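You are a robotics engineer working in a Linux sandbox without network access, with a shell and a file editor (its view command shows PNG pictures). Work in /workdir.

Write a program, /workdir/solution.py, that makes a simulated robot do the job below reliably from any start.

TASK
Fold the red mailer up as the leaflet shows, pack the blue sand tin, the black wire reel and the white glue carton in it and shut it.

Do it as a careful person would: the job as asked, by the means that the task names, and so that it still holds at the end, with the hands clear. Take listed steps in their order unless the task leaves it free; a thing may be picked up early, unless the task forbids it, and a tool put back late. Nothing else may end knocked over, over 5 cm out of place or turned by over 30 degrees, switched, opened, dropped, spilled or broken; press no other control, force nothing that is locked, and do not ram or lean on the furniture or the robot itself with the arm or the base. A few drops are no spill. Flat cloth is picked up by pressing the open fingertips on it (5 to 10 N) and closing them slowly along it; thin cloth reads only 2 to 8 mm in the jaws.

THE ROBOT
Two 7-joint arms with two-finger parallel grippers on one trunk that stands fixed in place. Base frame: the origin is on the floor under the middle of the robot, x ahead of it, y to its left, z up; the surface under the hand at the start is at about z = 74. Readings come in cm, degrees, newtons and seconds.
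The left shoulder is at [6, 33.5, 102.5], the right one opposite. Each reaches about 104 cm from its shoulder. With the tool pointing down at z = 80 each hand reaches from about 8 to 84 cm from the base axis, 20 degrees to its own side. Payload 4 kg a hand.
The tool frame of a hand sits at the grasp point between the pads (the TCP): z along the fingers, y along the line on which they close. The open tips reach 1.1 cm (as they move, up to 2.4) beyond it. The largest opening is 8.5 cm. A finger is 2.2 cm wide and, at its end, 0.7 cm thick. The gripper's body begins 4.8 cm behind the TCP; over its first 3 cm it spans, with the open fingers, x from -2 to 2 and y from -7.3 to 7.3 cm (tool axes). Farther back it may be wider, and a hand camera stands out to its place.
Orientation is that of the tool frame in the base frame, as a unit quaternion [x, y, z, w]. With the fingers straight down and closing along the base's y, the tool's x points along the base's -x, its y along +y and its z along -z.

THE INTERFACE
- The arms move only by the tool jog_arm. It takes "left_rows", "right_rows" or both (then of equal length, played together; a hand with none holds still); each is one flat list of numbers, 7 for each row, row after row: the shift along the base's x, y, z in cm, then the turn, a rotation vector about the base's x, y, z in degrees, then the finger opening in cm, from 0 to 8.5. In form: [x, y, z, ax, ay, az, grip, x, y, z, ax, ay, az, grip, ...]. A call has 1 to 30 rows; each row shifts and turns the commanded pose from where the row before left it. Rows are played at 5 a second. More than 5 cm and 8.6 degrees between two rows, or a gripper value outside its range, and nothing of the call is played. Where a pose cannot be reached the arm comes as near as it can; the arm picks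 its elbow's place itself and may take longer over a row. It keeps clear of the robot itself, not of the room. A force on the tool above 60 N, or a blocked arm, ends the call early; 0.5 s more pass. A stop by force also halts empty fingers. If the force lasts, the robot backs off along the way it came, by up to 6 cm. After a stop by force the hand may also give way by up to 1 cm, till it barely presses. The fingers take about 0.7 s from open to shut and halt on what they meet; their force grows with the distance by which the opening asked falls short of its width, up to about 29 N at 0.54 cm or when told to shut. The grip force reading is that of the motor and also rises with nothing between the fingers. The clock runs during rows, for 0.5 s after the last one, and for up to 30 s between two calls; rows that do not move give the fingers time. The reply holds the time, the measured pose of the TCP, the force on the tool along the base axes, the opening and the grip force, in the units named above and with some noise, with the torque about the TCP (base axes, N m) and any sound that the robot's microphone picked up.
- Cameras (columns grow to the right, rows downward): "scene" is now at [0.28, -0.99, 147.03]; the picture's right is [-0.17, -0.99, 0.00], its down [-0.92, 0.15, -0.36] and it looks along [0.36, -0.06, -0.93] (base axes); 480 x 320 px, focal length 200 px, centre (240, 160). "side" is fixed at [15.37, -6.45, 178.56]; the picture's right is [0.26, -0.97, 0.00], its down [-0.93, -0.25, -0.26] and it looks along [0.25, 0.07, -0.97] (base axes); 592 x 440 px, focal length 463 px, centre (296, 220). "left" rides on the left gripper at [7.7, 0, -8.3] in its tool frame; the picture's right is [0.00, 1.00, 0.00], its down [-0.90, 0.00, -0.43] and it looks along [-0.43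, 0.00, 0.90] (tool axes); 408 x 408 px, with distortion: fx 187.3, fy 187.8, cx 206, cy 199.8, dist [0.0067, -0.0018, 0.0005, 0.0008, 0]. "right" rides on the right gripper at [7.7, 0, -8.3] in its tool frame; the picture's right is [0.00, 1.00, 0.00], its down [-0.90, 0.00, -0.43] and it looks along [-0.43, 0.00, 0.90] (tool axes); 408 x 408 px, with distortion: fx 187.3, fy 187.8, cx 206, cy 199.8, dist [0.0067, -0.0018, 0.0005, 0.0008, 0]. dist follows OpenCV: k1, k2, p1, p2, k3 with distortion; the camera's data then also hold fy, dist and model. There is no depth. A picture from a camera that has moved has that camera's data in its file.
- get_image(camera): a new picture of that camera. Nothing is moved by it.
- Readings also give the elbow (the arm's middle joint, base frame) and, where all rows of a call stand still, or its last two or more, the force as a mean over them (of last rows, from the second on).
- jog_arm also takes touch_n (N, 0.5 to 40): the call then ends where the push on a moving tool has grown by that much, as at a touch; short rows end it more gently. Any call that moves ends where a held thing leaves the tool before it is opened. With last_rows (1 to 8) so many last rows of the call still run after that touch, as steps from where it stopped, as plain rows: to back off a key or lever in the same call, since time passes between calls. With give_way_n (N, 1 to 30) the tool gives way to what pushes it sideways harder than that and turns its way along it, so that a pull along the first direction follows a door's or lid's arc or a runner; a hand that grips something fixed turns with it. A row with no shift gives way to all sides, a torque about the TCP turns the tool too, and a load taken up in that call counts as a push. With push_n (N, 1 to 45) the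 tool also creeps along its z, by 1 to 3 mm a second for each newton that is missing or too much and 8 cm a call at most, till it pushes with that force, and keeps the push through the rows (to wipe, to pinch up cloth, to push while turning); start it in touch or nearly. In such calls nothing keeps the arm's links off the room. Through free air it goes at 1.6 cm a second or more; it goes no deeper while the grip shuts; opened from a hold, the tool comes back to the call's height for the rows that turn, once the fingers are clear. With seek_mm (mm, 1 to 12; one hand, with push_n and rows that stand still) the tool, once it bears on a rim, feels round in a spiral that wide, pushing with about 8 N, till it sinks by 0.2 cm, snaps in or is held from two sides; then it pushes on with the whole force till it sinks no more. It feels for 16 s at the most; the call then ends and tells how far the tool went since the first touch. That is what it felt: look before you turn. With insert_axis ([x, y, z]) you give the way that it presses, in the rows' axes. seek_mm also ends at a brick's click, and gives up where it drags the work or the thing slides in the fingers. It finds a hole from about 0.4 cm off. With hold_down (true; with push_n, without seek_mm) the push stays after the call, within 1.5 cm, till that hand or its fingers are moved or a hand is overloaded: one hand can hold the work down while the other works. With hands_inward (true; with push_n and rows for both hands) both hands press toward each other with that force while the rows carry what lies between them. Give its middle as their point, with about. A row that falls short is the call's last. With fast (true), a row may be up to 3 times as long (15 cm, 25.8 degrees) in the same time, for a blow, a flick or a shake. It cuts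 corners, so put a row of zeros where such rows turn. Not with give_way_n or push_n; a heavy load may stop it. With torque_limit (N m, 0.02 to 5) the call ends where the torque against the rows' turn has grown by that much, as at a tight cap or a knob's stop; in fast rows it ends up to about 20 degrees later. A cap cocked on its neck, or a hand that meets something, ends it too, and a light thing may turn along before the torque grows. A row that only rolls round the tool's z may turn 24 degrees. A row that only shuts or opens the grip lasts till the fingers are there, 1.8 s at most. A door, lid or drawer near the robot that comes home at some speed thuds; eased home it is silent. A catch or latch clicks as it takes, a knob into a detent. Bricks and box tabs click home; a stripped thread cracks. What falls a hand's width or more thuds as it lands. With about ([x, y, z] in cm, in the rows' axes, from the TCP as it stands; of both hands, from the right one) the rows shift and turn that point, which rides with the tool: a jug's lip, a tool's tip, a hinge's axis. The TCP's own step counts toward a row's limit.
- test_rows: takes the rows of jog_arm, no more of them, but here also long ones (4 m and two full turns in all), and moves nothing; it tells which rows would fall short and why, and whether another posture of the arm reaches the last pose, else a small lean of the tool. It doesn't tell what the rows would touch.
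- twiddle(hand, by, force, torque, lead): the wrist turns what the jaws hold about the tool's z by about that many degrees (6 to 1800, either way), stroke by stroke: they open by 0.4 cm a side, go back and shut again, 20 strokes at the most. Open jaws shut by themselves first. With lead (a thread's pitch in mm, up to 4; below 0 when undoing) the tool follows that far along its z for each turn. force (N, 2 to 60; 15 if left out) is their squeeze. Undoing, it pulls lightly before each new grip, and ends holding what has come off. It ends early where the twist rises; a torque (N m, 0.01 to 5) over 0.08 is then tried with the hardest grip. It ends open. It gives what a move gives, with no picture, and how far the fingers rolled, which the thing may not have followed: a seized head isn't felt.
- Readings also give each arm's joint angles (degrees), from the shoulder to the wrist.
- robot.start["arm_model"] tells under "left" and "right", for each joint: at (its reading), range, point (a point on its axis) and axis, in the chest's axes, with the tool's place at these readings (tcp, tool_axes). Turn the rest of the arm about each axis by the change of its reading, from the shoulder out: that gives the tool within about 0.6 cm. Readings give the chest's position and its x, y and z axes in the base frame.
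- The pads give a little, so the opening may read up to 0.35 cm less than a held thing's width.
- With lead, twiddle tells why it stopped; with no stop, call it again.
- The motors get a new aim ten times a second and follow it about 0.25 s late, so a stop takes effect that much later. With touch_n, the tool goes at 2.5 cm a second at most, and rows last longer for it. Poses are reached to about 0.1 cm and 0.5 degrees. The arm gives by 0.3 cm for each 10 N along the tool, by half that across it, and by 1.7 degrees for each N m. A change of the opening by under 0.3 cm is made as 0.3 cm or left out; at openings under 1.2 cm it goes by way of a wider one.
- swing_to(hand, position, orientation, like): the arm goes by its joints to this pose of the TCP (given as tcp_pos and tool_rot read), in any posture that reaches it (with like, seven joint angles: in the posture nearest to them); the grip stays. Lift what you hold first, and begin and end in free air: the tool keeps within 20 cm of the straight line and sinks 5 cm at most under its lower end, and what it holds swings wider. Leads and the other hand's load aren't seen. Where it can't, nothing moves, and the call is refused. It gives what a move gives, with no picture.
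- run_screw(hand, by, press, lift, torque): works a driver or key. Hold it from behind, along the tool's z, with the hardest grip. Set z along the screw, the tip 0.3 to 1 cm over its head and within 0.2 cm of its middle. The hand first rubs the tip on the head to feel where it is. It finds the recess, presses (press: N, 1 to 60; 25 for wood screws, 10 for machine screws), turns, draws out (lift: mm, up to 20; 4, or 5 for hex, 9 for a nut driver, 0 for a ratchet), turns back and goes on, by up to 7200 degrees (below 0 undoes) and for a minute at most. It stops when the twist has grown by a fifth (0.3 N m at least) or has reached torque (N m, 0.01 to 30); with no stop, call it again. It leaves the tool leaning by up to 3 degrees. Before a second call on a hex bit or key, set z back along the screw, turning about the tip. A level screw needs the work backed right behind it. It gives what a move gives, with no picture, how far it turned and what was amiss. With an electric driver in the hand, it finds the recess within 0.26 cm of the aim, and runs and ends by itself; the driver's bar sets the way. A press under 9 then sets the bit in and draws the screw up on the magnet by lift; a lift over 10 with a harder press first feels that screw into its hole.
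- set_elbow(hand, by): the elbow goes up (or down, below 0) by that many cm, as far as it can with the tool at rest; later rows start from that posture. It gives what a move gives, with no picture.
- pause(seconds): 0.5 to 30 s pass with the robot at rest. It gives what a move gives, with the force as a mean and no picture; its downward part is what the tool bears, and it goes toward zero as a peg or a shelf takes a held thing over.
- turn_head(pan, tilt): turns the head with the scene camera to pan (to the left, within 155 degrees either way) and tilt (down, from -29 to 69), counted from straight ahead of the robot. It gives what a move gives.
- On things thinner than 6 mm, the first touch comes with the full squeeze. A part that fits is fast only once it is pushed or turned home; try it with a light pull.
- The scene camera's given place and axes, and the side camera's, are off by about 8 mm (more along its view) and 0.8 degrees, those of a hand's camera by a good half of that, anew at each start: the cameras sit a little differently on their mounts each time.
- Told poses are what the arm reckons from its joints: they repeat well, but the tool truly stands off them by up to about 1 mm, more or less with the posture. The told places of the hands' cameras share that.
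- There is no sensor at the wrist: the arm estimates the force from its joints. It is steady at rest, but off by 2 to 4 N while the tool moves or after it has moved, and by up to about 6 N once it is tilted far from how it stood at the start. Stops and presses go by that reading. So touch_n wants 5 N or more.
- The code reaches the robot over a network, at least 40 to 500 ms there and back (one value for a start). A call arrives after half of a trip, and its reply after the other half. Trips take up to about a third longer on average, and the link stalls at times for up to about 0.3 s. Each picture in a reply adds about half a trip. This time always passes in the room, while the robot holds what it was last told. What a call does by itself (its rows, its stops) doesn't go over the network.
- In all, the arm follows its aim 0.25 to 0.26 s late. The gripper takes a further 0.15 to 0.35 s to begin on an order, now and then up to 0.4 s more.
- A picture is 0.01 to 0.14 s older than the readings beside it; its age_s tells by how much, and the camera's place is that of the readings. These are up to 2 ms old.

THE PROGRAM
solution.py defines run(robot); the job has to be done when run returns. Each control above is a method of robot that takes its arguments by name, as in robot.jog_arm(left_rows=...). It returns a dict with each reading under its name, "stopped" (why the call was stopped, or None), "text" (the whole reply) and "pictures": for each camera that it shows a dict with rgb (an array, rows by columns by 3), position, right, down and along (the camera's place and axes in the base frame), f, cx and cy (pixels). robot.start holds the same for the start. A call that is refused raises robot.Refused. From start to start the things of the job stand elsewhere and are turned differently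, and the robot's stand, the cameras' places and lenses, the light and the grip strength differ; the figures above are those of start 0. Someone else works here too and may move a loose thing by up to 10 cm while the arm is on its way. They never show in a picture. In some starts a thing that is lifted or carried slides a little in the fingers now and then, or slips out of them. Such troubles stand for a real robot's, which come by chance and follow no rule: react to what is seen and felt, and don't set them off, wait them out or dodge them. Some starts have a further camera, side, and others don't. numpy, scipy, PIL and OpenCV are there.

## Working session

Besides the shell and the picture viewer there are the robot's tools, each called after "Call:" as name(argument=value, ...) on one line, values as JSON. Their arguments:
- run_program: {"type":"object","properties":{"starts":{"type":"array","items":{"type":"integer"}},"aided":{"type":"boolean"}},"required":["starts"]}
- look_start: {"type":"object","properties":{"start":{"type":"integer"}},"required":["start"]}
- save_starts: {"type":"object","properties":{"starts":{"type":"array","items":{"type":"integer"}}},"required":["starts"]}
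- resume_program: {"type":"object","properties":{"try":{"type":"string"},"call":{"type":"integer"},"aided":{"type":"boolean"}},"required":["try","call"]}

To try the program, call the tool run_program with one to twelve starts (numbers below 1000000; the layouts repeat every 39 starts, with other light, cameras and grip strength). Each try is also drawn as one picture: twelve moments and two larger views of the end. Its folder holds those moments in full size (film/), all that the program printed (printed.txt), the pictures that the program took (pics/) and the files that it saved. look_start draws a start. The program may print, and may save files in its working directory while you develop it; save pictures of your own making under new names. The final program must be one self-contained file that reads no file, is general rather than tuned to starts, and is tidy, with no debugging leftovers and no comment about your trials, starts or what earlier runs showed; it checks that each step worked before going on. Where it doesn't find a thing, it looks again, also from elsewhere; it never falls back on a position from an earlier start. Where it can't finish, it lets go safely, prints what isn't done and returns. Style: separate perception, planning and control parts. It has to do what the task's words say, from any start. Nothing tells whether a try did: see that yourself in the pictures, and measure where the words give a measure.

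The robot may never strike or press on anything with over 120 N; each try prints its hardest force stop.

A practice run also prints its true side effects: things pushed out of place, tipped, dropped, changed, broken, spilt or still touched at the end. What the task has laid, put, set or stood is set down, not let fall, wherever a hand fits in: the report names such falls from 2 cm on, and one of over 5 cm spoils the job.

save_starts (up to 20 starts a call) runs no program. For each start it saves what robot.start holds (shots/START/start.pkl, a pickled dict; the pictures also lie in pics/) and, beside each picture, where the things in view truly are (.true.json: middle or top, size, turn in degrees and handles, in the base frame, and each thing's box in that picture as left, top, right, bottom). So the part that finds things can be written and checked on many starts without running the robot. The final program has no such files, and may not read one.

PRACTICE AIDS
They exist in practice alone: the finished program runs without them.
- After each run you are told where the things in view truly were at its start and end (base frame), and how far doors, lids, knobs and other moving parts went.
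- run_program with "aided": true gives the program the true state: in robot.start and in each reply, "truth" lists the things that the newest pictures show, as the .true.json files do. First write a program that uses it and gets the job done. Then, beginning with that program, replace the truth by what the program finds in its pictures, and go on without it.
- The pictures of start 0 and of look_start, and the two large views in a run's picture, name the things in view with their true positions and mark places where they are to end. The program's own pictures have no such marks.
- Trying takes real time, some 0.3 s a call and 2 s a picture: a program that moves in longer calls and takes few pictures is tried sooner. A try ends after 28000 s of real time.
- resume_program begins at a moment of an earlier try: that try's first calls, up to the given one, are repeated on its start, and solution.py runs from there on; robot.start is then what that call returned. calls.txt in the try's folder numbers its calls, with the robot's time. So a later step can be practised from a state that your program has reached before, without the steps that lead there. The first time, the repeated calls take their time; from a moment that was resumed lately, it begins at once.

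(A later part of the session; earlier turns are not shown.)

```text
truly, parts that move: red mailer left back ear turns from 90 (shut) to 0 (open) degrees: 0 at the start, -71.9 to 154 on the way, 89.5 at the end; red mailer back wall turns from 90 (shut) to 0 (open) degrees: -0 at the start, -0 to 160.3 on the way, 89.2 at the end; red mailer left outer wall turns from 90 (shut) to 0 (open) degrees: -0 at the start, -0.9 to 90.5 on the way, 89.6 at the end; red mailer left lid wing turns from 90 (shut) to 0 (open) degrees: 0 at the start, -9.2 to 16.8 on the way, -9.2 at the end; red mailer lid turns from 90 (shut) to 0 (open) degrees: -0 at the start, -11.8 to 80.6 on the way, 75.8 at the end; red mailer left wall top turns from 90 (shut) to 0 (open) degrees: 0 at the start, 0 to 99.1 on the way, 95 at the end; red mailer left inner wall turns from 90 (shut) to 0 (open) degrees: 0 at the start, 0 to 109.5 on the way, 85.3 at the end; red mailer left front ear turns from 90 (shut) to 0 (open) degrees: -0 at the start, -78.9 to 145.6 on the way, 89.5 at the end
Backing off: the fingers lost their hold
Backing off: a hand met something
Backing off: the white glue carton is not found
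STOPPED the mailer is not seen as it should be

start 182: the program ran to its end; ended at 751 s after 337 calls; force stops 0; side effects: none; picture: runs/041_start182/film.png
truly, at the start (base frame, cm): red mailer middle [34.8, 16.7, 74.1], turned -85.0 degrees; blue sand tin middle [41.2, -15.8, 76.5], turned 94.0 degrees; red mailer inside top [35.2, 16.7, 74.3], turned -85.0 degrees; black wire reel middle [33.6, -16.4, 76.3], turned 94.0 degrees; white glue carton middle [26.5, -16.9, 76.3], turned 94.0 degrees; red mailer back wall middle [43.4, 17.4, 74.1], turned to -0.0 degrees (shut 90.0, open 0.0); refill goods board middle [34.0, -16.4, 74.5], turned 94.0 degrees; red mailer lid middle [51.7, 18.1, 74.1], turned to -0.0 degrees (shut 90.0, open 0.0); red mailer right back ear middle [44.2, 5.9, 74.1], turned to 0.0 degrees (shut 90.0, open 0.0); red mailer left back ear middle [42.3, 28.8, 74.1], turned to 0.0 degrees (shut 90.0, open 0.0); red mailer right lid wing middle [52.6, 7.8, 74.1], turned to 0.0 degrees (shut 90.0, open 0.0); red mailer left lid wing middle [50.9, 28.4, 74.1], turned to 0.0 degrees (shut 90.0, open 0.0); red mailer right outer wall middle [35.8, 4.5, 74.1], turned to -0.0 degrees (shut 90.0, open 0.0); red mailer left outer wall middle [33.8, 28.9, 74.1], turned to -0.0 degrees (shut 90.0, open 0.0); red mailer right inner wall middle [36.4, -1.9, 74.1], turned to 0.0 degrees (shut 90.0, open 0.0); red mailer front wall middle [26.3, 16.0, 74.1], turned to 0.0 degrees (shut 90.0, open 0.0)
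truly, at the end (base frame, cm): red mailer middle [49.1, 14.1, 74.1], turned -180.0 degrees; blue sand tin middle [44.8, 11.5, 75.8], turned 165.0 degrees; red mailer inside top [49.1, 13.7, 74.3], turned -180.0 degrees; black wire reel middle [51.6, 11.4, 75.6], turned 164.0 degrees; white glue carton middle [48.9, 16.7, 75.6], turned -179.0 degrees; red mailer back wall middle [49.1, 8.5, 77.1], turned to 91.2 degrees (shut 90.0, open 0.0); red mailer front wall middle [49.0, 19.8, 77.0], turned to 89.2 degrees (shut 90.0, open 0.0); red mailer tuck flap middle [49.0, 19.5, 76.9], turned to 88.4 degrees (shut 90.0, open 0.0); red mailer lid middle [49.1, 14.1, 79.7], turned to 91.2 degrees (shut 90.0, open 0.0); red mailer left wall top middle [58.1, 14.1, 79.9], turned to 90.5 degrees (shut 90.0, open 0.0); red mailer right wall top middle [40.0, 14.0, 80.0], turned to 87.6 degrees (shut 90.0, open 0.0); red mailer left front ear middle [58.1, 17.3, 77.0], turned to 89.5 degrees (shut 90.0, open 0.0); red mailer left back ear middle [58.1, 11.0, 76.9], turned to 89.5 degrees (shut 90.0, open 0.0); red mailer right back ear middle [40.1, 10.9, 76.9], turned to 89.5 degrees (shut 90.0, open 0.0); red mailer right front ear middle [40.0, 17.2, 77.0], turned to 89.5 degrees (shut 90.0, open 0.0); red mailer left lid wing middle [57.3, 14.1, 77.6], turned to 89.5 degrees (shut 90.0, open 0.0)
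truly, parts that move: red mailer back wall turns from 90 (shut) to 0 (open) degrees: -0 at the start, -0 to 160.3 on the way, 91.2 at the end; red mailer lid turns from 90 (shut) to 0 (open) degrees: -0 at the start, -11.5 to 91.2 on the way, 91.2 at the end; red mailer right back ear turns from 90 (shut) to 0 (open) degrees: 0 at the start, -71.8 to 149.7 on the way, 89.5 at the end; red mailer left back ear turns from 90 (shut) to 0 (open) degrees: 0 at the start, -71.8 to 152.9 on the way, 89.5 at the end; red mailer right lid wing turns from 90 (shut) to 0 (open) degrees: 0 at the start, -3.1 to 156.6 on the way, 90.6 at the end; red mailer left lid wing turns from 90 (shut) to 0 (open) degrees: 0 at the start, 0 to 155.8 on the way, 89.5 at the end; red mailer right outer wall turns from 90 (shut) to 0 (open) degrees: -0 at the start, -0.2 to 90.5 on the way, 89.5 at the end; red mailer left outer wall turns from 90 (shut) to 0 (open) degrees: -0 at the start, -0 to 90.5 on the way, 89.5 at the end
DONE t=751

start 184: the program ran to its end; ended at 817 s after 365 calls; force stops 0; side effects: none; picture: runs/041_start184/film.png
truly, at the start (base frame, cm): red mailer middle [61.8, 15.1, 74.1], turned -104.0 degrees; blue sand tin middle [68.1, -16.7, 76.5], turned 144.0 degrees; red mailer inside top [62.2, 15.0, 74.3], turned -104.0 degrees; black wire reel middle [63.6, -22.8, 76.3], turned 144.0 degrees; white glue carton middle [59.4, -28.5, 76.3], turned 144.0 degrees; red mailer front wall middle [53.5, 17.2, 74.1], turned to 0.0 degrees (shut 90.0, open 0.0); red mailer left front ear middle [56.5, 28.3, 74.1], turned to -0.0 degrees (shut 90.0, open 0.0); red mailer right front ear middle [50.8, 6.1, 74.1], turned to -0.0 degrees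 (shut 90.0, open 0.0); red mailer left outer wall middle [64.8, 27.0, 74.1], turned to -0.0 degrees (shut 90.0, open 0.0); red mailer right outer wall middle [58.7, 3.2, 74.1], turned to -0.0 degrees (shut 90.0, open 0.0); red mailer left wall top middle [65.6, 30.1, 74.1], turned to 0.0 degrees (shut 90.0, open 0.0); refill goods board middle [63.8, -22.4, 74.5], turned 144.0 degrees; red mailer back wall middle [70.1, 13.0, 74.1], turned to -0.0 degrees (shut 90.0, open 0.0); red mailer right wall top middle [57.9, 0.1, 74.1], turned to 0.0 degrees (shut 90.0, open 0.0); red mailer left inner wall middle [66.4, 33.2, 74.1], turned to 0.0 degrees (shut 90.0, open 0.0); red mailer left back ear middle [72.8, 24.1, 74.1], turned to 0.0 degrees (shut 90.0, open 0.0)
truly, at the end (base frame, cm): red mailer middle [59.5, 20.4, 74.1], turned -180.0 degrees; blue sand tin middle [55.6, 17.9, 75.8], turned -36.0 degrees; red mailer inside top [59.5, 20.0, 74.3], turned -180.0 degrees; black wire reel middle [62.2, 17.8, 75.6], turned -146.0 degrees; white glue carton middle [59.6, 22.9, 75.6], turned -179.0 degrees; red mailer back wall middle [59.5, 14.8, 77.1], turned to 91.1 degrees (shut 90.0, open 0.0); red mailer front wall middle [59.5, 26.0, 77.0], turned to 89.3 degrees (shut 90.0, open 0.0); red mailer tuck flap middle [59.5, 25.7, 76.9], turned to 88.3 degrees (shut 90.0, open 0.0); red mailer lid middle [59.5, 20.3, 79.7], turned to 91.3 degrees (shut 90.0, open 0.0); red mailer left wall top middle [68.5, 20.4, 80.0], turned to 86.0 degrees (shut 90.0, open 0.0); red mailer right wall top middle [50.5, 20.3, 80.0], turned to 82.4 degrees (shut 90.0, open 0.0); red mailer left front ear middle [68.5, 23.6, 76.9], turned to 89.5 degrees (shut 90.0, open 0.0);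 red mailer left back ear middle [68.5, 17.3, 76.9], turned to 89.5 degrees (shut 90.0, open 0.0); red mailer right back ear middle [50.5, 17.2, 76.9], turned to 89.5 degrees (shut 90.0, open 0.0); red mailer right front ear middle [50.5, 23.5, 76.9], turned to 89.5 degrees (shut 90.0, open 0.0); red mailer left lid wing middle [67.7, 20.3, 77.6], turned to 89.0 degrees (shut 90.0, open 0.0)
truly, parts that move: red mailer front wall turns from 90 (shut) to 0 (open) degrees: 0 at the start, 0 to 161.3 on the way, 89.3 at the end; red mailer left front ear turns from 90 (shut) to 0 (open) degrees: -0 at the start, -78.9 to 146.5 on the way, 89.5 at the end; red mailer right front ear turns from 90 (shut) to 0 (open) degrees: -0 at the start, -78.9 to 144.7 on the way, 89.5 at the end; red mailer left outer wall turns from 90 (shut) to 0 (open) degrees: -0 at the start, -0 to 90.5 on the way, 89.5 at the end; red mailer right outer wall turns from 90 (shut) to 0 (open) degrees: -0 at the start, -0.2 to 90.5 on the way, 89.6 at the end; red mailer left wall top turns from 90 (shut) to 0 (open) degrees: 0 at the start, -0.2 to 99.1 on the way, 86 at the end; red mailer back wall turns from 90 (shut) to 0 (open) degrees: -0 at the start, -0 to 161.6 on the way, 91.1 at the end; red mailer right wall top turns from 90 (shut) to 0 (open) degrees: 0 at the start, -0.1 to 98.3 on the way, 82.4 at the end
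DONE t=817

start 192: the program ran to its end; ended at 761 s after 352 calls; force stops 0; side effects: none; picture: runs/041_start192/film.png
truly, at the start (base frame, cm): red mailer middle [34.9, -0.7, 74.1], turned -70.0 degrees; blue sand tin middle [51.6, -30.4, 76.5], turned 88.0 degrees; red mailer inside top [35.3, -0.5, 74.3], turned -70.0 degrees; black wire reel middle [44.0, -30.2, 76.3], turned 88.0 degrees; white glue carton middle [37.0, -29.9, 76.3], turned 88.0 degrees; red mailer back wall middle [43.0, 2.3, 74.1], turned to -0.0 degrees (shut 90.0, open 0.0); red mailer left back ear middle [38.9, 13.0, 74.1], turned to 0.0 degrees (shut 90.0, open 0.0); red mailer left outer wall middle [30.7, 10.8, 74.1], turned to -0.0 degrees (shut 90.0, open 0.0); red mailer front wall middle [26.9, -3.6, 74.1], turned to 0.0 degrees (shut 90.0, open 0.0); red mailer lid middle [50.8, 5.2, 74.1], turned to -0.0 degrees (shut 90.0, open 0.0); red mailer left wall top middle [29.6, 13.9, 74.1], turned to 0.0 degrees (shut 90.0, open 0.0); refill goods board middle [44.4, -30.2, 74.5], turned 88.0 degrees; red mailer right back ear middle [46.8, -8.5, 74.1], turned to 0.0 degrees (shut 90.0, open 0.0); red mailer right outer wall middle [39.1, -12.2, 74.1], turned to -0.0 degrees (shut 90.0, open 0.0); red mailer left front ear middle [23.1, 7.2, 74.1], turned to -0.0 degrees (shut 90.0, open 0.0); red mailer left lid wing middle [47.4, 14.9, 74.1], turned to 0.0 degrees (shut 90.0, open 0.0)
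truly, at the end (base frame, cm): red mailer middle [49.0, 12.2, 74.1], turned 180.0 degrees; blue sand tin middle [44.8, 9.7, 75.8], turned 157.0 degrees; black wire reel middle [51.5, 9.6, 75.6], turned 157.0 degrees; red mailer front wall middle [49.0, 17.9, 77.0], turned to 89.2 degrees (shut 90.0, open 0.0); red mailer back wall middle [49.0, 6.6, 77.1], turned to 91.2 degrees (shut 90.0, open 0.0); red mailer tuck flap middle [49.0, 17.6, 76.9], turned to 88.4 degrees (shut 90.0, open 0.0); red mailer lid middle [49.0, 12.1, 79.7], turned to 91.2 degrees (shut 90.0, open 0.0); red mailer left wall top middle [58.0, 12.1, 80.0], turned to 86.5 degrees (shut 90.0, open 0.0); red mailer right wall top middle [40.0, 12.2, 79.9], turned to 90.6 degrees (shut 90.0, open 0.0); red mailer left front ear middle [58.0, 15.3, 77.0], turned to 89.5 degrees (shut 90.0, open 0.0); red mailer right front ear middle [40.0, 15.4, 77.0], turned to 89.5 degrees (shut 90.0, open 0.0); red mailer left back ear middle [58.0, 9.0, 76.9], turned to 89.5 degrees (shut 90.0, open 0.0); red mailer right back ear middle [40.0, 9.1, 76.9], turned to 89.5 degrees (shut 90.0, open 0.0); red mailer left lid wing middle [57.2, 12.1, 77.6], turned to 90.6 degrees (shut 90.0, open 0.0); red mailer right lid wing middle [40.8, 12.1, 77.6], turned to 89.9 degrees (shut 90.0, open 0.0); red mailer left inner wall middle [57.6, 12.1, 77.1], turned to 92.8 degrees (shut 90.0, open 0.0)
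truly, parts that move: red mailer back wall turns from 90 (shut) to 0 (open) degrees: -0 at the start, -0 to 161.6 on the way, 91.2 at the end; red mailer left back ear turns from 90 (shut) to 0 (open) degrees: 0 at the start, -76 to 154.2 on the way, 89.5 at the end; red mailer left outer wall turns from 90 (shut) to 0 (open) degrees: -0 at the start, -0 to 90.5 on the way, 89.5 at the end; red mailer front wall turns from 90 (shut) to 0 (open) degrees: 0 at the start, 0 to 161.9 on the way, 89.2 at the end; red mailer lid turns from 90 (shut) to 0 (open) degrees: -0 at the start, -13.8 to 91.2 on the way, 91.2 at the end; red mailer left wall top turns from 90 (shut) to 0 (open) degrees: 0 at the start, 0 to 98.9 on the way, 86.5 at the end; red mailer right back ear turns from 90 (shut) to 0 (open) degrees: 0 at the start, -76 to 152.3 on the way, 89.5 at the end; red mailer right outer wall turns from 90 (shut) to 0 (open) degrees: -0 at the start, -0.2 to 90.5 on the way, 89.5 at the end
Backing off: the white glue carton is not in the hand
DONE t=761
```

```bash
cd /workdir; awk '/^\[9\]/,0' runs/041_start177/log.txt | cut -c1-200
```

```text
[9] pack the white glue carton t=500
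  carton c0.15 [50.1 13.7 74.3] s=0.06 err[13.65 34.57 -0.72] 44
    0 t=503 R(3.0,26.5,29.3)F(1,-1,-1)
    0 t=504 R(3.2,35.8,31.0)F(2,-1,-1)
  reel c0.2 [ 29.5 -15.4  75. ] s=0.22 err[-17.5 -24.5   0.7]
  reel c0.2 [ 29.5 -14.8  74. ] s=0.16 err[-17.5 -23.9  -0.3]
  carton c0.2 [ 36.5 -21.   75. ] s=0.72 err[-0.  -0.1  0. ] 0
    0 t=508 R(13.8,27.7,13.6)F(2,0,-1)
    0 t=510 R(12.4,37.6,13.8)F(1,-1,1)
  carton c0.1 [ 36.6 -20.9  75. ] s=0.85 err[0.1 0.  0. ] 0
    0 t=512 R(13.0,32.6,6.1)F(2,-1,-1)
   t=514 Q6 right 13
    1 t=514 R(13.0,32.6,2.6)F(2,-1,0)
   t=516 Q6 right 13
    2 t=516 R(13.0,32.6,2.1)F(2,-1,0)g6.57
    3 t=518 R(12.9,32.6,9.1)F(1,-1,-2)g6.57
   t=521 STOP stopped in row 15 (right hand): the held thing left the tool; the comm
    0 t=521 R(-2.8,0.1,9.3)F(0,0,-1)
Backing off: the fingers lost their hold
    0 t=525 L(-0.1,-17.2,28.6)F(1,0,-1) R(-2.1,0.1,25.5)F(1,-2,-2)
    0 t=527 L(-0.1,-17.2,28.5)F(0,1,0) R(0.1,17.2,28.7)F(2,-1,-2)
 see2 t=527 (49.4,11.7,180) q=0.94 err(-0.05,0.04,0.4) 
  carton c0.15 [50.1  9.8 74.3] s=0.26 err[-1.75  2.86 -2.02] -12
    0 t=529 R(3.1,26.5,29.4)F(1,-1,0)
    0 t=530 R(3.2,35.7,30.9)F(1,-2,-1)
  reel c0.2 [ 29.5 -15.   75. ] s=0.23 err[-17.5 -24.1   0.7]
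  reel c0.2 [ 29.5 -11.   74. ] s=0.15 err[-17.5 -20.1  -0.3]
  carton c0.2 [ 53.3 -19.6  75. ] s=0.35 err[  1.4 -26.5  -1.3] -84
  carton c0.2 [ 53.3 -19.8  74. ] s=0.37 err[  1.4 -26.7  -2.3] -84
    0 t=537 R(-3.1,26.6,12.8)F(1,0,-1)
    0 t=538 R(-4.3,36.6,12.7)F(1,-1,0)
  carton c0.1 [ 51.9 -16.8  75. ] s=0.26 err[  0.  -23.7  -1.3] 4
  carton c0.1 [ 51.5 -16.3  74. ] s=0.25 err[ -0.4 -23.2  -2.3] 4
    0 t=544 R(-4.9,32.5,29.4)F(-1,-1,0)
    0 t=545 R(-4.8,41.8,31.1)F(1,-2,0)
  reel c0.2 [ 34.7 -25.6  75. ] s=0.17 err[-12.3 -34.7   0.7]
  carton c0.2 [ 53.5 -17.8  75. ] s=0.34 err[  1.6 -24.7  -1.3] -84
  carton c0.2 [ 53.3 -17.6  74. ] s=0.34 err[  1.4 -24.5  -2.3] -84
    0 t=551 R(11.2,32.4,29.4)F(0,-1,-1)
    0 t=553 R(6.5,41.7,30.5)F(1,-1,0)
  reel c0.2 [ 29.5 -16.6  75. ] s=0.29 err[-17.5 -25.7   0.7]
  reel c0.2 [ 29.5 -18.4  74. ] s=0.19 err[-17.5 -27.5  -0.3]
  carton c0.2 [ 52.7 -20.   75. ] s=0.33 err[  0.8 -26.9  -1.3] -84
  carton c0.2 [ 52.9 -20.   74. ] s=0.36 err[  1.  -26.9  -2.3] -84
    0 t=561 R(-2.5,26.8,12.8)F(2,-1,-1)
    0 t=563 R(-3.9,36.7,12.6)F(1,-1,-1)
  carton c0.1 [ 51.8 -16.8  75. ] s=0.25 err[ -0.1 -23.7  -1.3] 8
  carton c0.1 [ 53.5 -17.7  74. ] s=0.25 err[  1.6 -24.6  -2.3] -84
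    0 t=569 R(3.4,-3.4,27.0)F(1,-1,1)
    0 t=571 R(-3.3,5.0,30.6)F(1,0,0)
  tin c0.2 [47.3 15.7 75. ] s=0.96 err[ 0.3  -0.06  0.75]
  reel c0.2 [47.1  9.1 75. ] s=0.81 err[0.1  0.04 0.7 ]
  carton c0.2 [47.7 14.7 75. ] s=0.54 err[-4.2   7.84 -1.3 ] 84
    0 t=575 R(1.3,-7.9,13.7)F(1,-1,0)
    0 t=577 R(2.1,1.9,13.6)F(2,0,-2)
  carton c0.1 [47.7 14.8 75. ] s=0.58 err[-4.2   7.94 -1.3 ] 80
    0 t=580 R(0.7,-2.9,9.5)F(-3,10,42) box(1.4,-3.2,-4.4) bw=84 lid=50 tf=-12
   t=582 STOP stopped in row 3 (right hand): the force on the tool changed by as muc
    1 t=582 R(0.3,-2.9,9.5)F(0,-1,8) bw=87 tf=-22
Backing off: a hand met something
    0 t=583 L(-0.1,-17.2,28.5)F(0,1,0) R(2.3,2.0,13.0)F(1,-1,-1) box(3.5,-0.3,-3.4) lid=21 tf=-17
    0 t=584 L(-0.1,-17.2,28.5)F(1,2,0) R(0.3,17.2,28.0)F(2,0,-2)
 see2 t=584 (45.9,12.0,177) q=0.72 err(-0.01,0.05,0.2) lid=1/21 tf=1/-17
  carton c0.15 [46.6 13.8 74.3] s=0.02 err[ 3.09  8.22 -0.32] -43
    0 t=589 L(-5.8,0.0,8.6)F(-1,0,2) R(-4.4,25.2,31.2)F(1,0,-2) box(0.0,0.0,-0.2)
    1 t=591 L(-5.8,0.0,4.7)F(0,1,1)
    2 t=592 L(-5.7,0.0,3.4)F(0,0,2)g0.26
    3 t=594 L(-8.9,1.3,3.5)F(0,-1,0)g0.26 box(-3.3,1.7,2.8)
    4 t=595 L(-8.9,1.2,4.5)F(-1,0,0)
    5 t=598 L(-2.4,-15.6,28.5)F(1,0,0)
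    0 t=600 L(-0.1,-17.2,28.6)F(0,0,0) R(0.0,17.3,28.5)F(2,0,-1) box(-0.2,0.0,0.0)
 see2 t=600 (49.2,10.3,180) q=0.61 err(0.00,0.04,0.0) fw=89/89 lid=1/21 tf=1/-17
    0 t=603 R(2.7,25.0,29.3)F(1,-2,-1) box(0.0,0.0,0.0)
    0 t=604 R(2.8,34.3,31.0)F(2,-1,0)
  reel c0.2 [ 29.5 -15.2  75. ] s=0.22 err[-16.6 -23.2   0.7]
  reel c0.2 [ 29.5 -15.2  74. ] s=0.17 err[-16.6 -23.2  -0.3]
  carton c0.2 [ 29.7 -46.4  75. ] s=0.28 err[-17.4 -50.1   0.4] 86
  carton c0.2 [ 53.3 -20.2  74. ] s=0.24 err[  6.2 -23.9  -0.6] -86
    0 t=610 R(-5.3,31.3,29.5)F(1,-1,-1)
    0 t=612 R(-5.3,40.3,30.8)F(1,-1,0)
  reel c0.2 [ 34.9 -25.8  75. ] s=0.23 err[-11.2 -33.8   0.7]
  carton c0.2 [ 53.5 -17.8  75. ] s=0.26 err[  6.4 -21.5   0.4] -86
  carton c0.2 [ 53.3 -17.4  74. ] s=0.27 err[  6.2 -21.1  -0.6] -86
    0 t=618 R(10.8,31.1,29.4)F(1,-1,0)
    0 t=620 R(5.9,40.3,30.6)F(1,-2,0)
  reel c0.2 [ 29.5 -16.6  75. ] s=0.27 err[-16.6 -24.6   0.7]
  reel c0.2 [ 29.5 -18.6  74. ] s=0.21 err[-16.6 -26.6  -0.3]
  carton c0.2 [ 52.7 -20.6  75. ] s=0.33 err[  5.6 -24.3   0.4] -86
  carton c0.2 [ 52.9 -20.   74. ] s=0.36 err[  5.8 -23.7  -0.6] -86
    0 t=627 R(-3.0,25.5,12.8)F(1,-1,-1)
    0 t=628 R(-4.3,35.3,12.7)F(1,0,-1)
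  carton c0.1 [ 51.7 -16.8  75. ] s=0.25 err[  4.6 -20.5   0.4] 6
  carton c0.1 [ 53.8 -20.2  74. ] s=0.24 err[  6.7 -23.9  -0.6] -86
    0 t=635 R(3.5,-3.3,27.0)F(2,-3,-1)
    0 t=636 R(-5.7,4.9,30.8)F(2,-1,-2)
  reel c0.2 [46.5  7.7 75. ] s=0.24 err[ 0.4  -0.26  0.7 ]
  carton c0.2 [47.1 13.7 75. ] s=0.42 err[-0.   10.04  0.4 ] 82
    0 t=640 R(1.6,-8.3,14.1)F(0,1,3) box(3.9,-2.7,0.0) lid=77 tf=-3 rlw=-17 rwt=94 riw=85
    0 t=642 R(2.6,1.5,13.4)F(3,-1,-1) box(10.1,1.6,-4.0) lid=39 tf=-12 llw=-2 lwt=95 rlw=-3
  carton c0.1 [48.4 19.5 75. ] s=0.02 err[11.9  17.54  0.4 ] 40
  carton c0.1 [48.1 20.  74. ] s=0.02 err[11.6  18.04 -0.6 ] 40
Backing off: the white glue carton is not found
    0 t=646 L(0.1,-17.2,28.6)F(0,0,0) R(2.5,1.6,13.4)F(2,-1,-2)
    0 t=648 L(0.1,-17.2,28.6)F(-1,1,0) R(-0.1,17.2,28.5)F(0,-1,-1) liw=85
 see2 t=648 (39.0,8.8,176) q=0.76 err(-0.11,0.06,0.1) lid=1/39 tf=1/-12 llw=5/-2
  carton c0.15 [42.5 10.5 74.3] s=0.02 err[ 6.03  8.47 -0.32] 84
    0 t=653 L(-5.9,0.0,8.7)F(-1,1,3) R(-11.6,21.4,31.2)F(2,0,-2) box(7.1,0.2,-4.1) lid=68 tf=-7 llw=-9 rlw=-10
    1 t=655 L(-5.9,0.0,4.8)F(-3,1,4) box(8.7,0.3,-2.1) lid=81 tf=-2 rlw=-18
    2 t=656 L(-5.7,0.0,3.5)F(-2,0,2) lid=76 rlw=-15
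   t=658 heard: thud, thud
    3 t=658 L(-15.6,-2.6,3.5)F(0,1,0) box(17.8,0.6,-0.1)
    4 t=660 L(-15.6,-2.6,4.6)F(0,-1,0)
    5 t=663 L(-8.8,-19.5,28.6)F(0,0,1)
    0 t=665 L(-0.1,-17.2,28.6)F(-1,1,1) R(0.0,17.2,28.7)F(1,-1,-2) box(27.8,0.9,-4.0)
 see2 t=665 (84.4,-7.4,172) q=0.15 err(63.17,-16.83,-4.1) fw=88/89
    0 t=670 L(0.0,-12.6,31.1)F(1,2,1) R(-0.1,12.8,31.0)F(2,0,-1)
 see2 t=670 (82.1,-6.5,194) q=0.14 err(60.93,-15.88,17.7) fw=170/89
    0 t=675 L(0.0,-19.3,27.0)F(0,0,1) R(0.1,19.3,27.1)F(1,0,-2)
 see2 t=675 (-8.0,-5.9,231) q=0.00 err(-29.20,-15.32,55.0) b=160/160 fw=88/89 bw=90/89 lid=1/76 tf=1/-1 lfe=84/90 lbe=86/90 llw=5/-9 low=125/90 lwt=90/95 liw=90/85 rfe=84/90 rbe=85/90 rlw=2/-15 row=12
STOPPED the mailer is not seen as it should be
    0 t=683 L(0.0,-19.3,27.0)F(0,0,1) R(0.1,19.2,27.1)F(2,0,-1)
```

View /workdir/runs/041_start177/film.png

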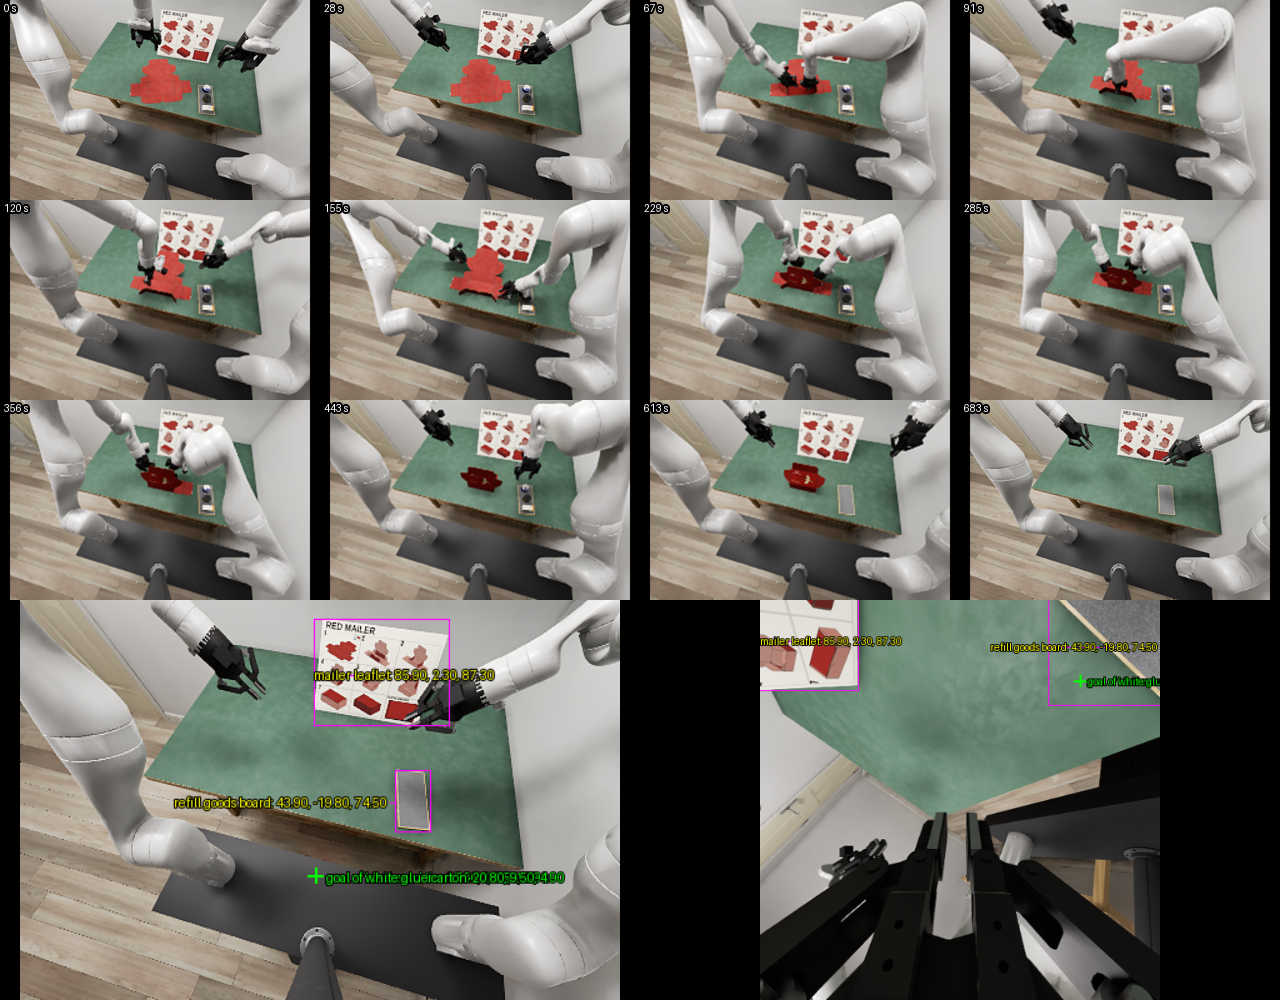

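```bash
cd /workdir; ls runs/041_start177 runs/041_start177/pics | head -150 | tr '\n' ' '; echo; grep -n "t=5[12]\|t= *5[12]" runs/041_start177/calls.txt | head; sed -n '255,275p' runs/041_start177/calls.txt | cut -c1-150; echo; for f in runs/0{26,27,31,35,40,41}_*/log.txt; do awk -v f=$f '/^\[/{s=$0} /held thing left|not in the hand|lost their/{print f, s, "|", substr($0,1,60)}' $f; done | grep -v "held thing left" | cut -c1-170
```

```text
runs/041_start177: 001_cal.pkl 002_track.pkl 003_track.pkl 004_track.pkl 005_track.pkl 006_track.pkl 007_track.pkl 008_track.pkl 009_track.pkl 010_track.pkl 011_track.pkl 012_track.pkl 013_track.pkl 014_track.pkl 015_track.pkl 016_track.pkl 017_item.pkl 018_item.pkl 019_item.pkl 020_item.pkl 021_item.pkl 022_track.pkl 023_item.pkl 024_item.pkl 025_item.pkl 026_item.pkl 027_item.pkl 028_item.pkl 029_track.pkl 030_item.pkl 031_item.pkl 032_item.pkl 033_item.pkl 034_item.pkl 035_item.pkl 036_item.pkl 037_track.pkl 038_item.pkl 039_item.pkl 040_item.pkl 041_item.pkl 042_item.pkl 043_item.pkl 044_item.pkl 045_item.pkl 046_item.pkl 047_item.pkl 048_item.pkl 049_item.pkl 050_item.pkl 051_item.pkl 052_item.pkl 053_item.pkl 054_item.pkl 055_item.pkl 056_item.pkl 057_item.pkl 058_item.pkl 059_item.pkl 060_item.pkl 061_item.pkl 062_item.pkl 063_item.pkl 064_track.pkl 065_item.pkl 066_track.pkl 067_item.pkl 068_item.pkl 069_item.pkl 070_item.pkl 071_item.pkl 072_item.pkl 073_item.pkl 074_item.pkl 075_item.pkl 076_item.pkl 077_item.pkl 078_item.pkl 079_item.pkl 080_item.pkl 081_item.pkl 082_item.pkl 083_item.pkl 084_item.pkl 085_item.pkl 086_item.pkl 087_item.pkl 088_item.pkl 089_item.pkl 090_item.pkl 091_track.pkl 092_item.pkl 093_track.pkl 094_track.pkl 095_track.pkl calls.txt film film.png log.txt pics printed.txt solution.py state0.pkl state1.pkl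 state2.pkl state3.pkl state4.pkl state5.pkl state6.pkl state7.pkl state8.pkl state9.pkl  runs/041_start177/pics: 000_left.json 000_left.png 000_right.json 000_right.png 000_scene.json 000_scene.png 000_side.json 000_side.png 006_left.json 006_left.png 007_right.json 007_right.png 010_left.json 010_left.png 011_right.json 011_right.png 013_left.json 013_left.png 014_right.json 014_right.png 015_scene.json 015_scene.png 030_left.json 030_left.png 031_right.json 031_right.png 053_left.json 053_left.png 054_right.json 054_right.png 065_left.json 065_left.png 066_right.json 066_right.png 080_left.json 
255 537.3 s jog_arm
256 537.3 s get_image
257 538.5 s jog_arm
258 538.6 s get_image
259 543.6 s jog_arm
260 543.6 s get_image
261 545.0 s jog_arm
262 545.1 s get_image
263 551.1 s jog_arm
264 551.2 s get_image
265 553.2 s jog_arm
266 553.3 s get_image
267 560.6 s jog_arm
268 560.6 s get_image
269 562.6 s jog_arm
270 562.6 s get_image
271 569.0 s jog_arm
272 569.1 s get_image
273 570.6 s jog_arm
274 570.7 s get_image
275 575.4 s jog_arm

runs/026_start13/log.txt [2] fold the back wall up t=72 |    t=165 STOP stopped in row 3 (right hand): the held thing 
runs/026_start22/log.txt [2] fold the back wall up t=81 |    t=193 STOP stopped in row 3 (right hand): the held thing 
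runs/026_start22/log.txt [11] fold a wing with the left hand t=705 |    t=729 STOP stopped in row 17 (left hand): the held thing 
runs/026_start28/log.txt [2] fold the back wall up t=99 |    t=196 STOP stopped in row 3 (right hand): the held thing 
runs/026_start34/log.txt [2] fold the back wall up t=94 |    t=203 STOP stopped in row 3 (right hand): the held thing 
runs/026_start9/log.txt [2] fold the back wall up t=85 |    t=205 STOP stopped in row 2 (right hand): the held thing 
runs/026_start9/log.txt [6] roll a side wall with the right hand t=425 |    t=474 STOP stopped in row 1 (right hand): the held thing 
runs/027_start41/log.txt [2] fold the back wall up t=73 |    t=177 STOP stopped in row 3 (right hand): the held thing 
runs/027_start41/log.txt [8] pack the black wire reel t=525 | Backing off: the black wire reel is not in the hand
runs/027_start41/log.txt [13] shut the lid t=766 |    t=805 STOP stopped in row 11 (left hand): the held thing 
runs/027_start41/log.txt [13] shut the lid t=766 |    t=808 STOP stopped in row 9 (left hand): the held thing l
runs/027_start43/log.txt [2] fold the back wall up t=82 |    t=184 STOP stopped in row 3 (right hand): the held thing 
runs/027_start43/log.txt [13] shut the lid t=699 |    t=740 STOP stopped in row 30 (left hand): the held thing 
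runs/027_start47/log.txt [2] fold the back wall up t=98 |    t=202 STOP stopped in row 3 (right hand): the held thing 
runs/027_start47/log.txt [11] fold a wing with the left hand t=661 |    t=682 STOP stopped in row 23 (left hand): the held thing 
runs/027_start55/log.txt [2] fold the back wall up t=72 |    t=103 STOP stopped in row 6 (right hand): the held thing 
runs/027_start55/log.txt [2] fold the back wall up t=72 | Backing off: the fingers lost their hold
runs/027_start55/log.txt [2] fold the back wall up t=72 |    t=198 STOP stopped in row 3 (right hand): the held thing 
runs/027_start65/log.txt [2] fold the back wall up t=82 |    t=194 STOP stopped in row 3 (right hand): the held thing 
runs/027_start68/log.txt [2] fold the back wall up t=77 |    t=178 STOP stopped in row 3 (right hand): the held thing 
runs/027_start75/log.txt [2] fold the back wall up t=91 |    t=196 STOP stopped in row 3 (right hand): the held thing 
runs/027_start76/log.txt [2] fold the back wall up t=87 |    t=214 STOP stopped in row 2 (right hand): the held thing 
runs/027_start76/log.txt [11] fold a wing with the left hand t=620 |    t=640 STOP stopped in row 14 (left hand): the held thing 
runs/031_start16/log.txt [2] fold the back wall up t=93 |    t=213 STOP stopped in row 3 (right hand): the held thing 
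runs/031_start16/log.txt [8] pack the black wire reel t=564 |    t=590 STOP stopped in row 12 (right hand): the held thing
runs/031_start16/log.txt [8] pack the black wire reel t=564 | Backing off: the fingers lost their hold
runs/031_start16/log.txt [13] shut the lid t=861 |    t=908 STOP stopped in row 13 (left hand): the held thing 
runs/031_start17/log.txt [2] fold the back wall up t=100 |    t=214 STOP stopped in row 3 (right hand): the held thing 
runs/031_start34/log.txt [2] fold the back wall up t=233 |    t=301 STOP stopped in row 4 (right hand): the held thing 
runs/031_start34/log.txt [2] fold the back wall up t=233 |    t=305 STOP stopped in row 3 (right hand): the held thing 
runs/031_start34/log.txt [2] fold the back wall up t=233 |    t=366 STOP stopped in row 3 (right hand): the held thing 
runs/031_start37/log.txt [2] fold the back wall up t=90 |    t=208 STOP stopped in row 3 (right hand): the held thing 
runs/031_start37/log.txt [9] pack the white glue carton t=566 |    t=587 STOP stopped in row 4 (right hand): the held thing 
runs/031_start37/log.txt [9] pack the white glue carton t=566 | Backing off: the fingers lost their hold
runs/031_start37/log.txt [13] shut the lid t=755 |    t=797 STOP stopped in row 11 (left hand): the held thing 
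runs/031_start39/log.txt [2] fold the back wall up t=87 |    t=205 STOP stopped in row 3 (right hand): the held thing 
runs/031_start39/log.txt [13] shut the lid t=727 |    t=771 STOP stopped in row 8 (left hand): the held thing l
runs/031_start65/log.txt [2] fold the back wall up t=92 |    t=204 STOP stopped in row 3 (right hand): the held thing 
runs/031_start65/log.txt [13] shut the lid t=780 |    t=823 STOP stopped in row 10 (left hand): the held thing 
runs/031_start67/log.txt [2] fold the back wall up t=115 |    t=228 STOP stopped in row 3 (right hand): the held thing 
runs/031_start67/log.txt [13] shut the lid t=763 |    t=808 STOP stopped in row 20 (left hand): the held thing 
runs/031_start8/log.txt [2] fold the back wall up t=96 |    t=203 STOP stopped in row 3 (right hand): the held thing 
runs/031_start8/log.txt [13] shut the lid t=728 |    t=773 STOP stopped in row 17 (left hand): the held thing 
runs/035_start117/log.txt [2] fold the back wall up t=77 |    t=185 STOP stopped in row 3 (right hand): the held thing 
runs/035_start117/log.txt [6] roll a side wall with the right hand t=383 |    t=428 STOP stopped in row 4 (right hand): the held thing 
runs/035_start117/log.txt [6] roll a side wall with the right hand t=383 |    t=430 STOP stopped in row 4 (right hand): the held thing 
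runs/035_start117/log.txt [6] roll a side wall with the right hand t=383 |    t=432 STOP stopped in row 7 (right hand): the held thing 
runs/035_start117/log.txt [6] roll a side wall with the right hand t=383 |    t=498 STOP stopped in row 2 (right hand): the held thing 
runs/035_start117/log.txt [6] roll a side wall with the right hand t=383 |    t=504 STOP stopped in row 5 (right hand): the held thing 
runs/035_start117/log.txt [6] roll a side wall with the right hand t=383 |    t=550 STOP stopped in row 14 (right hand): the held thing
runs/035_start117/log.txt [6] roll a side wall with the right hand t=383 |    t=561 STOP stopped in row 2 (right hand): the held thing 
runs/035_start117/log.txt [6] roll a side wall with the right hand t=383 |    t=624 STOP stopped in row 3 (right hand): the held thing 
runs/035_start117/log.txt [6] roll a side wall with the right hand t=383 |    t=628 STOP stopped in row 3 (right hand): the held thing 
runs/035_start127/log.txt [2] fold the back wall up t=112 |    t=219 STOP stopped in row 3 (right hand): the held thing 
runs/035_start128/log.txt [2] fold the back wall up t=81 |    t=188 STOP stopped in row 3 (right hand): the held thing 
runs/035_start129/log.txt [2] fold the back wall up t=91 |    t=207 STOP stopped in row 3 (right hand): the held thing 
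runs/035_start129/log.txt [13] shut the lid t=728 |    t=769 STOP stopped in row 30 (left hand): the held thing 
runs/035_start130/log.txt [2] fold the back wall up t=94 |    t=217 STOP stopped in row 3 (right hand): the held thing 
runs/035_start132/log.txt [2] fold the back wall up t=81 |    t=188 STOP stopped in row 3 (right hand): the held thing 
runs/035_start135/log.txt [2] fold the back wall up t=80 |    t=188 STOP stopped in row 3 (right hand): the held thing 
runs/035_start135/log.txt [8] pack the black wire reel t=506 | Backing off: the black wire reel is not in the hand
runs/035_start135/log.txt [12] fold a wing with the right hand t=697 |    t=717 STOP stopped in row 12 (right hand): the held thing
runs/035_start135/log.txt [12] fold a wing with the right hand t=697 |    t=719 STOP stopped in row 4 (right hand): the held thing 
runs/035_start136/log.txt [2] fold the back wall up t=75 |    t=178 STOP stopped in row 3 (right hand): the held thing 
runs/035_start137/log.txt [2] fold the back wall up t=89 |    t=207 STOP stopped in row 3 (right hand): the held thing 
runs/035_start137/log.txt [8] pack the black wire reel t=552 |    t=573 STOP stopped in row 4 (right hand): the held thing 
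runs/035_start137/log.txt [8] pack the black wire reel t=552 | Backing off: the fingers lost their hold
runs/035_start137/log.txt [11] fold a wing with the left hand t=720 |    t=743 STOP stopped in row 17 (left hand): the held thing 
runs/035_start138/log.txt [2] fold the back wall up t=81 |    t=182 STOP stopped in row 3 (right hand): the held thing 
runs/035_start140/log.txt [2] fold the back wall up t=84 |    t=194 STOP stopped in row 3 (right hand): the held thing 
runs/040_start131/log.txt [2] fold the back wall up t=85 |    t=211 STOP stopped in row 3 (right hand): the held thing 
runs/040_start139/log.txt [2] fold the back wall up t=100 |    t=225 STOP stopped in row 3 (right hand): the held thing 
runs/040_start141/log.txt [2] fold the back wall up t=86 |    t=196 STOP stopped in row 3 (right hand): the held thing 
runs/040_start141/log.txt [13] shut the lid t=715 |    t=758 STOP stopped in row 13 (left hand): the held thing 
runs/040_start142/log.txt [2] fold the back wall up t=85 |    t=194 STOP stopped in row 3 (right hand): the held thing 
runs/040_start142/log.txt [13] shut the lid t=684 |    t=725 STOP stopped in row 30 (left hand): the held thing 
runs/040_start142/log.txt [13] shut the lid t=684 |    t=730 STOP stopped in row 17 (left hand): the held thing 
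runs/040_start144/log.txt [2] fold the back wall up t=87 |    t=198 STOP stopped in row 3 (right hand): the held thing 
runs/040_start144/log.txt [13] shut the lid t=729 |    t=770 STOP stopped in row 7 (left hand): the held thing l
runs/040_start146/log.txt [2] fold the back wall up t=87 |    t=190 STOP stopped in row 3 (right hand): the held thing 
runs/040_start147/log.txt [2] fold the back wall up t=115 |    t=223 STOP stopped in row 3 (right hand): the held thing 
runs/040_start147/log.txt [6] roll a side wall with the right hand t=433 |    t=479 STOP stopped in row 16 (right hand): the held thing
runs/040_start148/log.txt [2] fold the back wall up t=93 |    t=216 STOP stopped in row 3 (right hand): the held thing 
runs/040_start148/log.txt [13] shut the lid t=745 |    t=787 STOP stopped in row 30 (left hand): the held thing 
runs/040_start149/log.txt [2] fold the back wall up t=95 |    t=215 STOP stopped in row 3 (right hand): the held thing 
runs/040_start150/log.txt [2] fold the back wall up t=87 |    t=202 STOP stopped in row 3 (right hand): the held thing 
runs/040_start150/log.txt [12] fold a wing with the right hand t=726 |    t=750 STOP stopped in row 20 (right hand): the held thing
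runs/040_start152/log.txt [2] fold the back wall up t=88 |    t=202 STOP stopped in row 3 (right hand): the held thing 
runs/040_start152/log.txt [6] roll a side wall with the right hand t=419 |    t=467 STOP stopped in row 3 (right hand): the held thing 
runs/040_start155/log.txt [2] fold the back wall up t=84 |    t=197 STOP stopped in row 3 (right hand): the held thing 
runs/040_start155/log.txt [11] fold a wing with the left hand t=619 |    t=641 STOP stopped in row 17 (left hand): the held thing 
runs/041_start156/log.txt [2] fold the back wall up t=85 |    t=197 STOP stopped in row 3 (right hand): the held thing 
runs/041_start164/log.txt [2] fold the back wall up t=101 |    t=216 STOP stopped in row 3 (right hand): the held thing 
runs/041_start165/log.txt [2] fold the back wall up t=80 |    t=190 STOP stopped in row 3 (right hand): the held thing 
runs/041_start166/log.txt [2] fold the back wall up t=104 |    t=203 STOP stopped in row 3 (right hand): the held thing 
runs/041_start166/log.txt [7] pack the blue sand tin t=453 |    t=488 STOP stopped in row 4 (right hand): the held thing 
runs/041_start166/log.txt [7] pack the blue sand tin t=453 | Backing off: the fingers lost their hold
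runs/041_start168/log.txt [2] fold the back wall up t=88 |    t=199 STOP stopped in row 3 (right hand): the held thing 
runs/041_start168/log.txt [13] shut the lid t=744 |    t=783 STOP stopped in row 30 (left hand): the held thing 
runs/041_start169/log.txt [2] fold the back wall up t=83 |    t=191 STOP stopped in row 3 (right hand): the held thing 
runs/041_start169/log.txt [5] roll a side wall with the left hand t=346 |    t=394 STOP stopped in row 3 (left hand): the held thing l
runs/041_start169/log.txt [13] shut the lid t=724 |    t=764 STOP stopped in row 13 (left hand): the held thing 
runs/041_start174/log.txt [2] fold the back wall up t=83 |    t=196 STOP stopped in row 3 (right hand): the held thing 
runs/041_start174/log.txt [6] roll a side wall with the right hand t=402 |    t=436 STOP stopped in row 6 (right hand): the held thing 
runs/041_start175/log.txt [2] fold the back wall up t=85 |    t=191 STOP stopped in row 3 (right hand): the held thing 
runs/041_start175/log.txt [13] shut the lid t=748 |    t=788 STOP stopped in row 30 (left hand): the held thing 
runs/041_start175/log.txt [13] shut the lid t=748 |    t=791 STOP stopped in row 7 (left hand): the held thing l
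runs/041_start177/log.txt [2] fold the back wall up t=80 |    t=181 STOP stopped in row 3 (right hand): the held thing 
runs/041_start177/log.txt [9] pack the white glue carton t=500 |    t=521 STOP stopped in row 15 (right hand): the held thing
runs/041_start177/log.txt [9] pack the white glue carton t=500 | Backing off: the fingers lost their hold
runs/041_start182/log.txt [2] fold the back wall up t=83 |    t=185 STOP stopped in row 3 (right hand): the held thing 
runs/041_start184/log.txt [2] fold the back wall up t=117 |    t=227 STOP stopped in row 3 (right hand): the held thing 
runs/041_start192/log.txt [2] fold the back wall up t=78 |    t=180 STOP stopped in row 3 (right hand): the held thing 
runs/041_start192/log.txt [9] pack the white glue carton t=514 | Backing off: the white glue carton is not in the hand
runs/041_start192/log.txt [11] fold a wing with the left hand t=632 |    t=651 STOP stopped in row 12 (left hand): the held thing 
```

```bash
cd /workdir; awk '/^\[9\]/,/^\[10\]/' runs/041_start192/log.txt | cut -c1-200; grep -n -B12 -A12 "lost their" runs/041_start166/log.txt | cut -c1-160
```

```text
[9] pack the white glue carton t=514
  carton c0.15 [50.1 10.2 74.3] s=0.07 err[13.07 40.11 -0.72] 54
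    0 t=516 R(7.2,34.2,29.3)F(1,0,0)
    0 t=518 R(4.5,43.4,30.9)F(3,0,0)
  reel c0.2 [ 38.6 -33.8  75. ] s=0.17 err[ -8.2 -39.6   0.7]
  reel c0.2 [ 38.2 -34.   74. ] s=0.18 err[ -8.6 -39.8  -0.3]
  carton c0.2 [ 37.2 -29.8  75. ] s=0.76 err[0.2 0.1 0. ] -2
    0 t=523 R(11.5,33.2,13.8)F(3,3,1)
    0 t=524 R(12.2,43.3,13.7)F(1,1,1)
  carton c0.1 [ 37.2 -30.   75. ] s=0.84 err[ 0.2 -0.1  0. ] 2
    0 t=528 R(11.7,38.5,6.1)F(1,2,1)
   t=530 Q6 right 11
    1 t=530 R(11.7,38.4,2.7)F(1,2,1)
   t=532 Q6 right 11
    2 t=532 R(11.7,38.4,2.0)F(1,2,1)
    3 t=533 R(11.7,38.5,9.0)F(0,1,-1)
    0 t=537 R(-2.8,0.0,9.3)F(0,3,0)
Backing off: the white glue carton is not in the hand
    0 t=540 L(0.2,-17.2,28.6)F(1,1,-1) R(-2.2,0.0,25.6)F(2,2,0)
    0 t=542 L(0.2,-17.1,28.6)F(0,-1,-2) R(-0.3,17.2,28.6)F(3,2,1)
 see2 t=542 (49.4,8.3,180) q=0.95 err(0.11,0.03,-0.5) 
  carton c0.15 [50.1 10.2 74.3] s=0.08 err[10.11 39.31 -0.72] 56
    0 t=545 R(7.2,34.2,29.4)F(2,1,1)
    0 t=547 R(4.8,43.3,30.9)F(3,1,1)
  reel c0.2 [ 40.2 -33.4  75. ] s=0.18 err[ -6.6 -39.2   0.7]
  reel c0.2 [ 41.2 -33.4  74. ] s=0.19 err[ -5.6 -39.2  -0.3]
  carton c0.2 [ 40.2 -29.   75. ] s=0.82 err[0.2 0.1 0. ] 0
    0 t=552 R(8.5,32.5,13.8)F(3,3,0)
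    0 t=553 R(9.2,42.4,13.7)F(3,1,1)
  carton c0.1 [ 40.2 -29.2  75. ] s=0.90 err[ 0.2 -0.1  0. ] 0
    0 t=556 R(8.9,37.7,6.2)F(2,0,1)
    1 t=558 R(8.9,37.6,2.7)F(2,2,2)
    2 t=560 R(8.8,37.6,2.2)F(2,1,2)g6.52
    3 t=562 R(8.8,37.6,9.1)F(2,2,-1)g6.52
    0 t=566 R(-2.8,0.0,9.4)F(0,3,-2)g6.52
    0 t=570 R(-2.8,0.0,1.5)F(2,2,4)g6.52
    0 t=572 R(-2.8,0.0,1.6)F(3,3,2)
    1 t=575 R(-2.8,20.9,9.6)F(2,2,0)
    0 t=576 L(0.2,-17.3,28.6)F(2,1,-1) R(-0.1,17.1,28.7)F(2,3,1)
 see2 t=576 (49.4,8.4,179) q=0.98 err(0.11,0.06,-0.5) 
  carton c0.15 [51.9  8.4 74.3] s=0.91 err[ 0.01  0.03 -0.02] 0
[10] fold the tuck flap t=576
186-    0 t=475 R(5.3,30.4,31.0)F(-1,2,-1)
187-  tin c0.2 [ 44.9 -20.5  75. ] s=0.90 err[-0.    0.1   0.05]
188-  reel c0.2 [ 38.1 -17.3  75. ] s=0.63 err[-0.  0.  0.]
189-  carton c0.2 [ 31.7 -14.1  75. ] s=0.75 err[-0.  0.  0.] -2
190-    0 t=479 R(6.1,26.7,13.4)F(-1,1,-1)
191-    0 t=481 R(2.6,36.2,13.6)F(1,2,-1)
192-  tin c0.1 [ 45.2 -20.5  75. ] s=0.87 err[0.3  0.1  0.05]
193-    0 t=482 R(4.0,31.3,5.9)F(0,1,-1)
194-    1 t=484 R(4.0,31.3,2.5)F(0,1,1)
195-    2 t=486 R(4.1,31.4,2.1)F(1,1,1)g4.97
196-   t=488 STOP stopped in row 4 (right hand): the held thing left the tool; the comma
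197-    3 t=488 R(4.0,31.4,9.0)F(-1,1,-2)
198:Backing off: the fingers lost their hold
199-    0 t=491 L(0.3,-17.2,28.5)F(1,-3,-1) R(2.7,30.8,25.2)F(0,1,-1)
200-    0 t=493 L(0.1,-17.2,28.6)F(2,-3,-1) R(-0.1,17.3,28.6)F(-3,2,-1)
201- see2 t=493 (49.2,10.9,180) q=0.96 err(0.10,-0.03,-0.1) 
202-  tin c0.15 [44.9 12.8 74.3] s=0.00 err[-0.09 32.97 -0.67]
203-    0 t=495 R(7.7,21.1,29.3)F(0,1,1)
204-    0 t=497 R(5.3,30.4,30.9)F(0,1,-1)
205-  tin c0.2 [ 45.1 -20.1  75. ] s=0.90 err[0.1  0.1  0.05]
206-  reel c0.2 [ 38.1 -17.3  75. ] s=0.63 err[-0.  0.  0.]
207-  carton c0.2 [ 31.9 -13.9  75. ] s=0.74 err[0.2 0.2 0. ] -2
208-    0 t=501 R(5.8,26.3,13.5)F(0,1,-2)
209-    0 t=502 R(2.4,35.7,13.5)F(-1,2,-2)
210-  tin c0.1 [ 45.2 -20.1  75. ] s=0.90 err[0.2  0.1  0.05]
```

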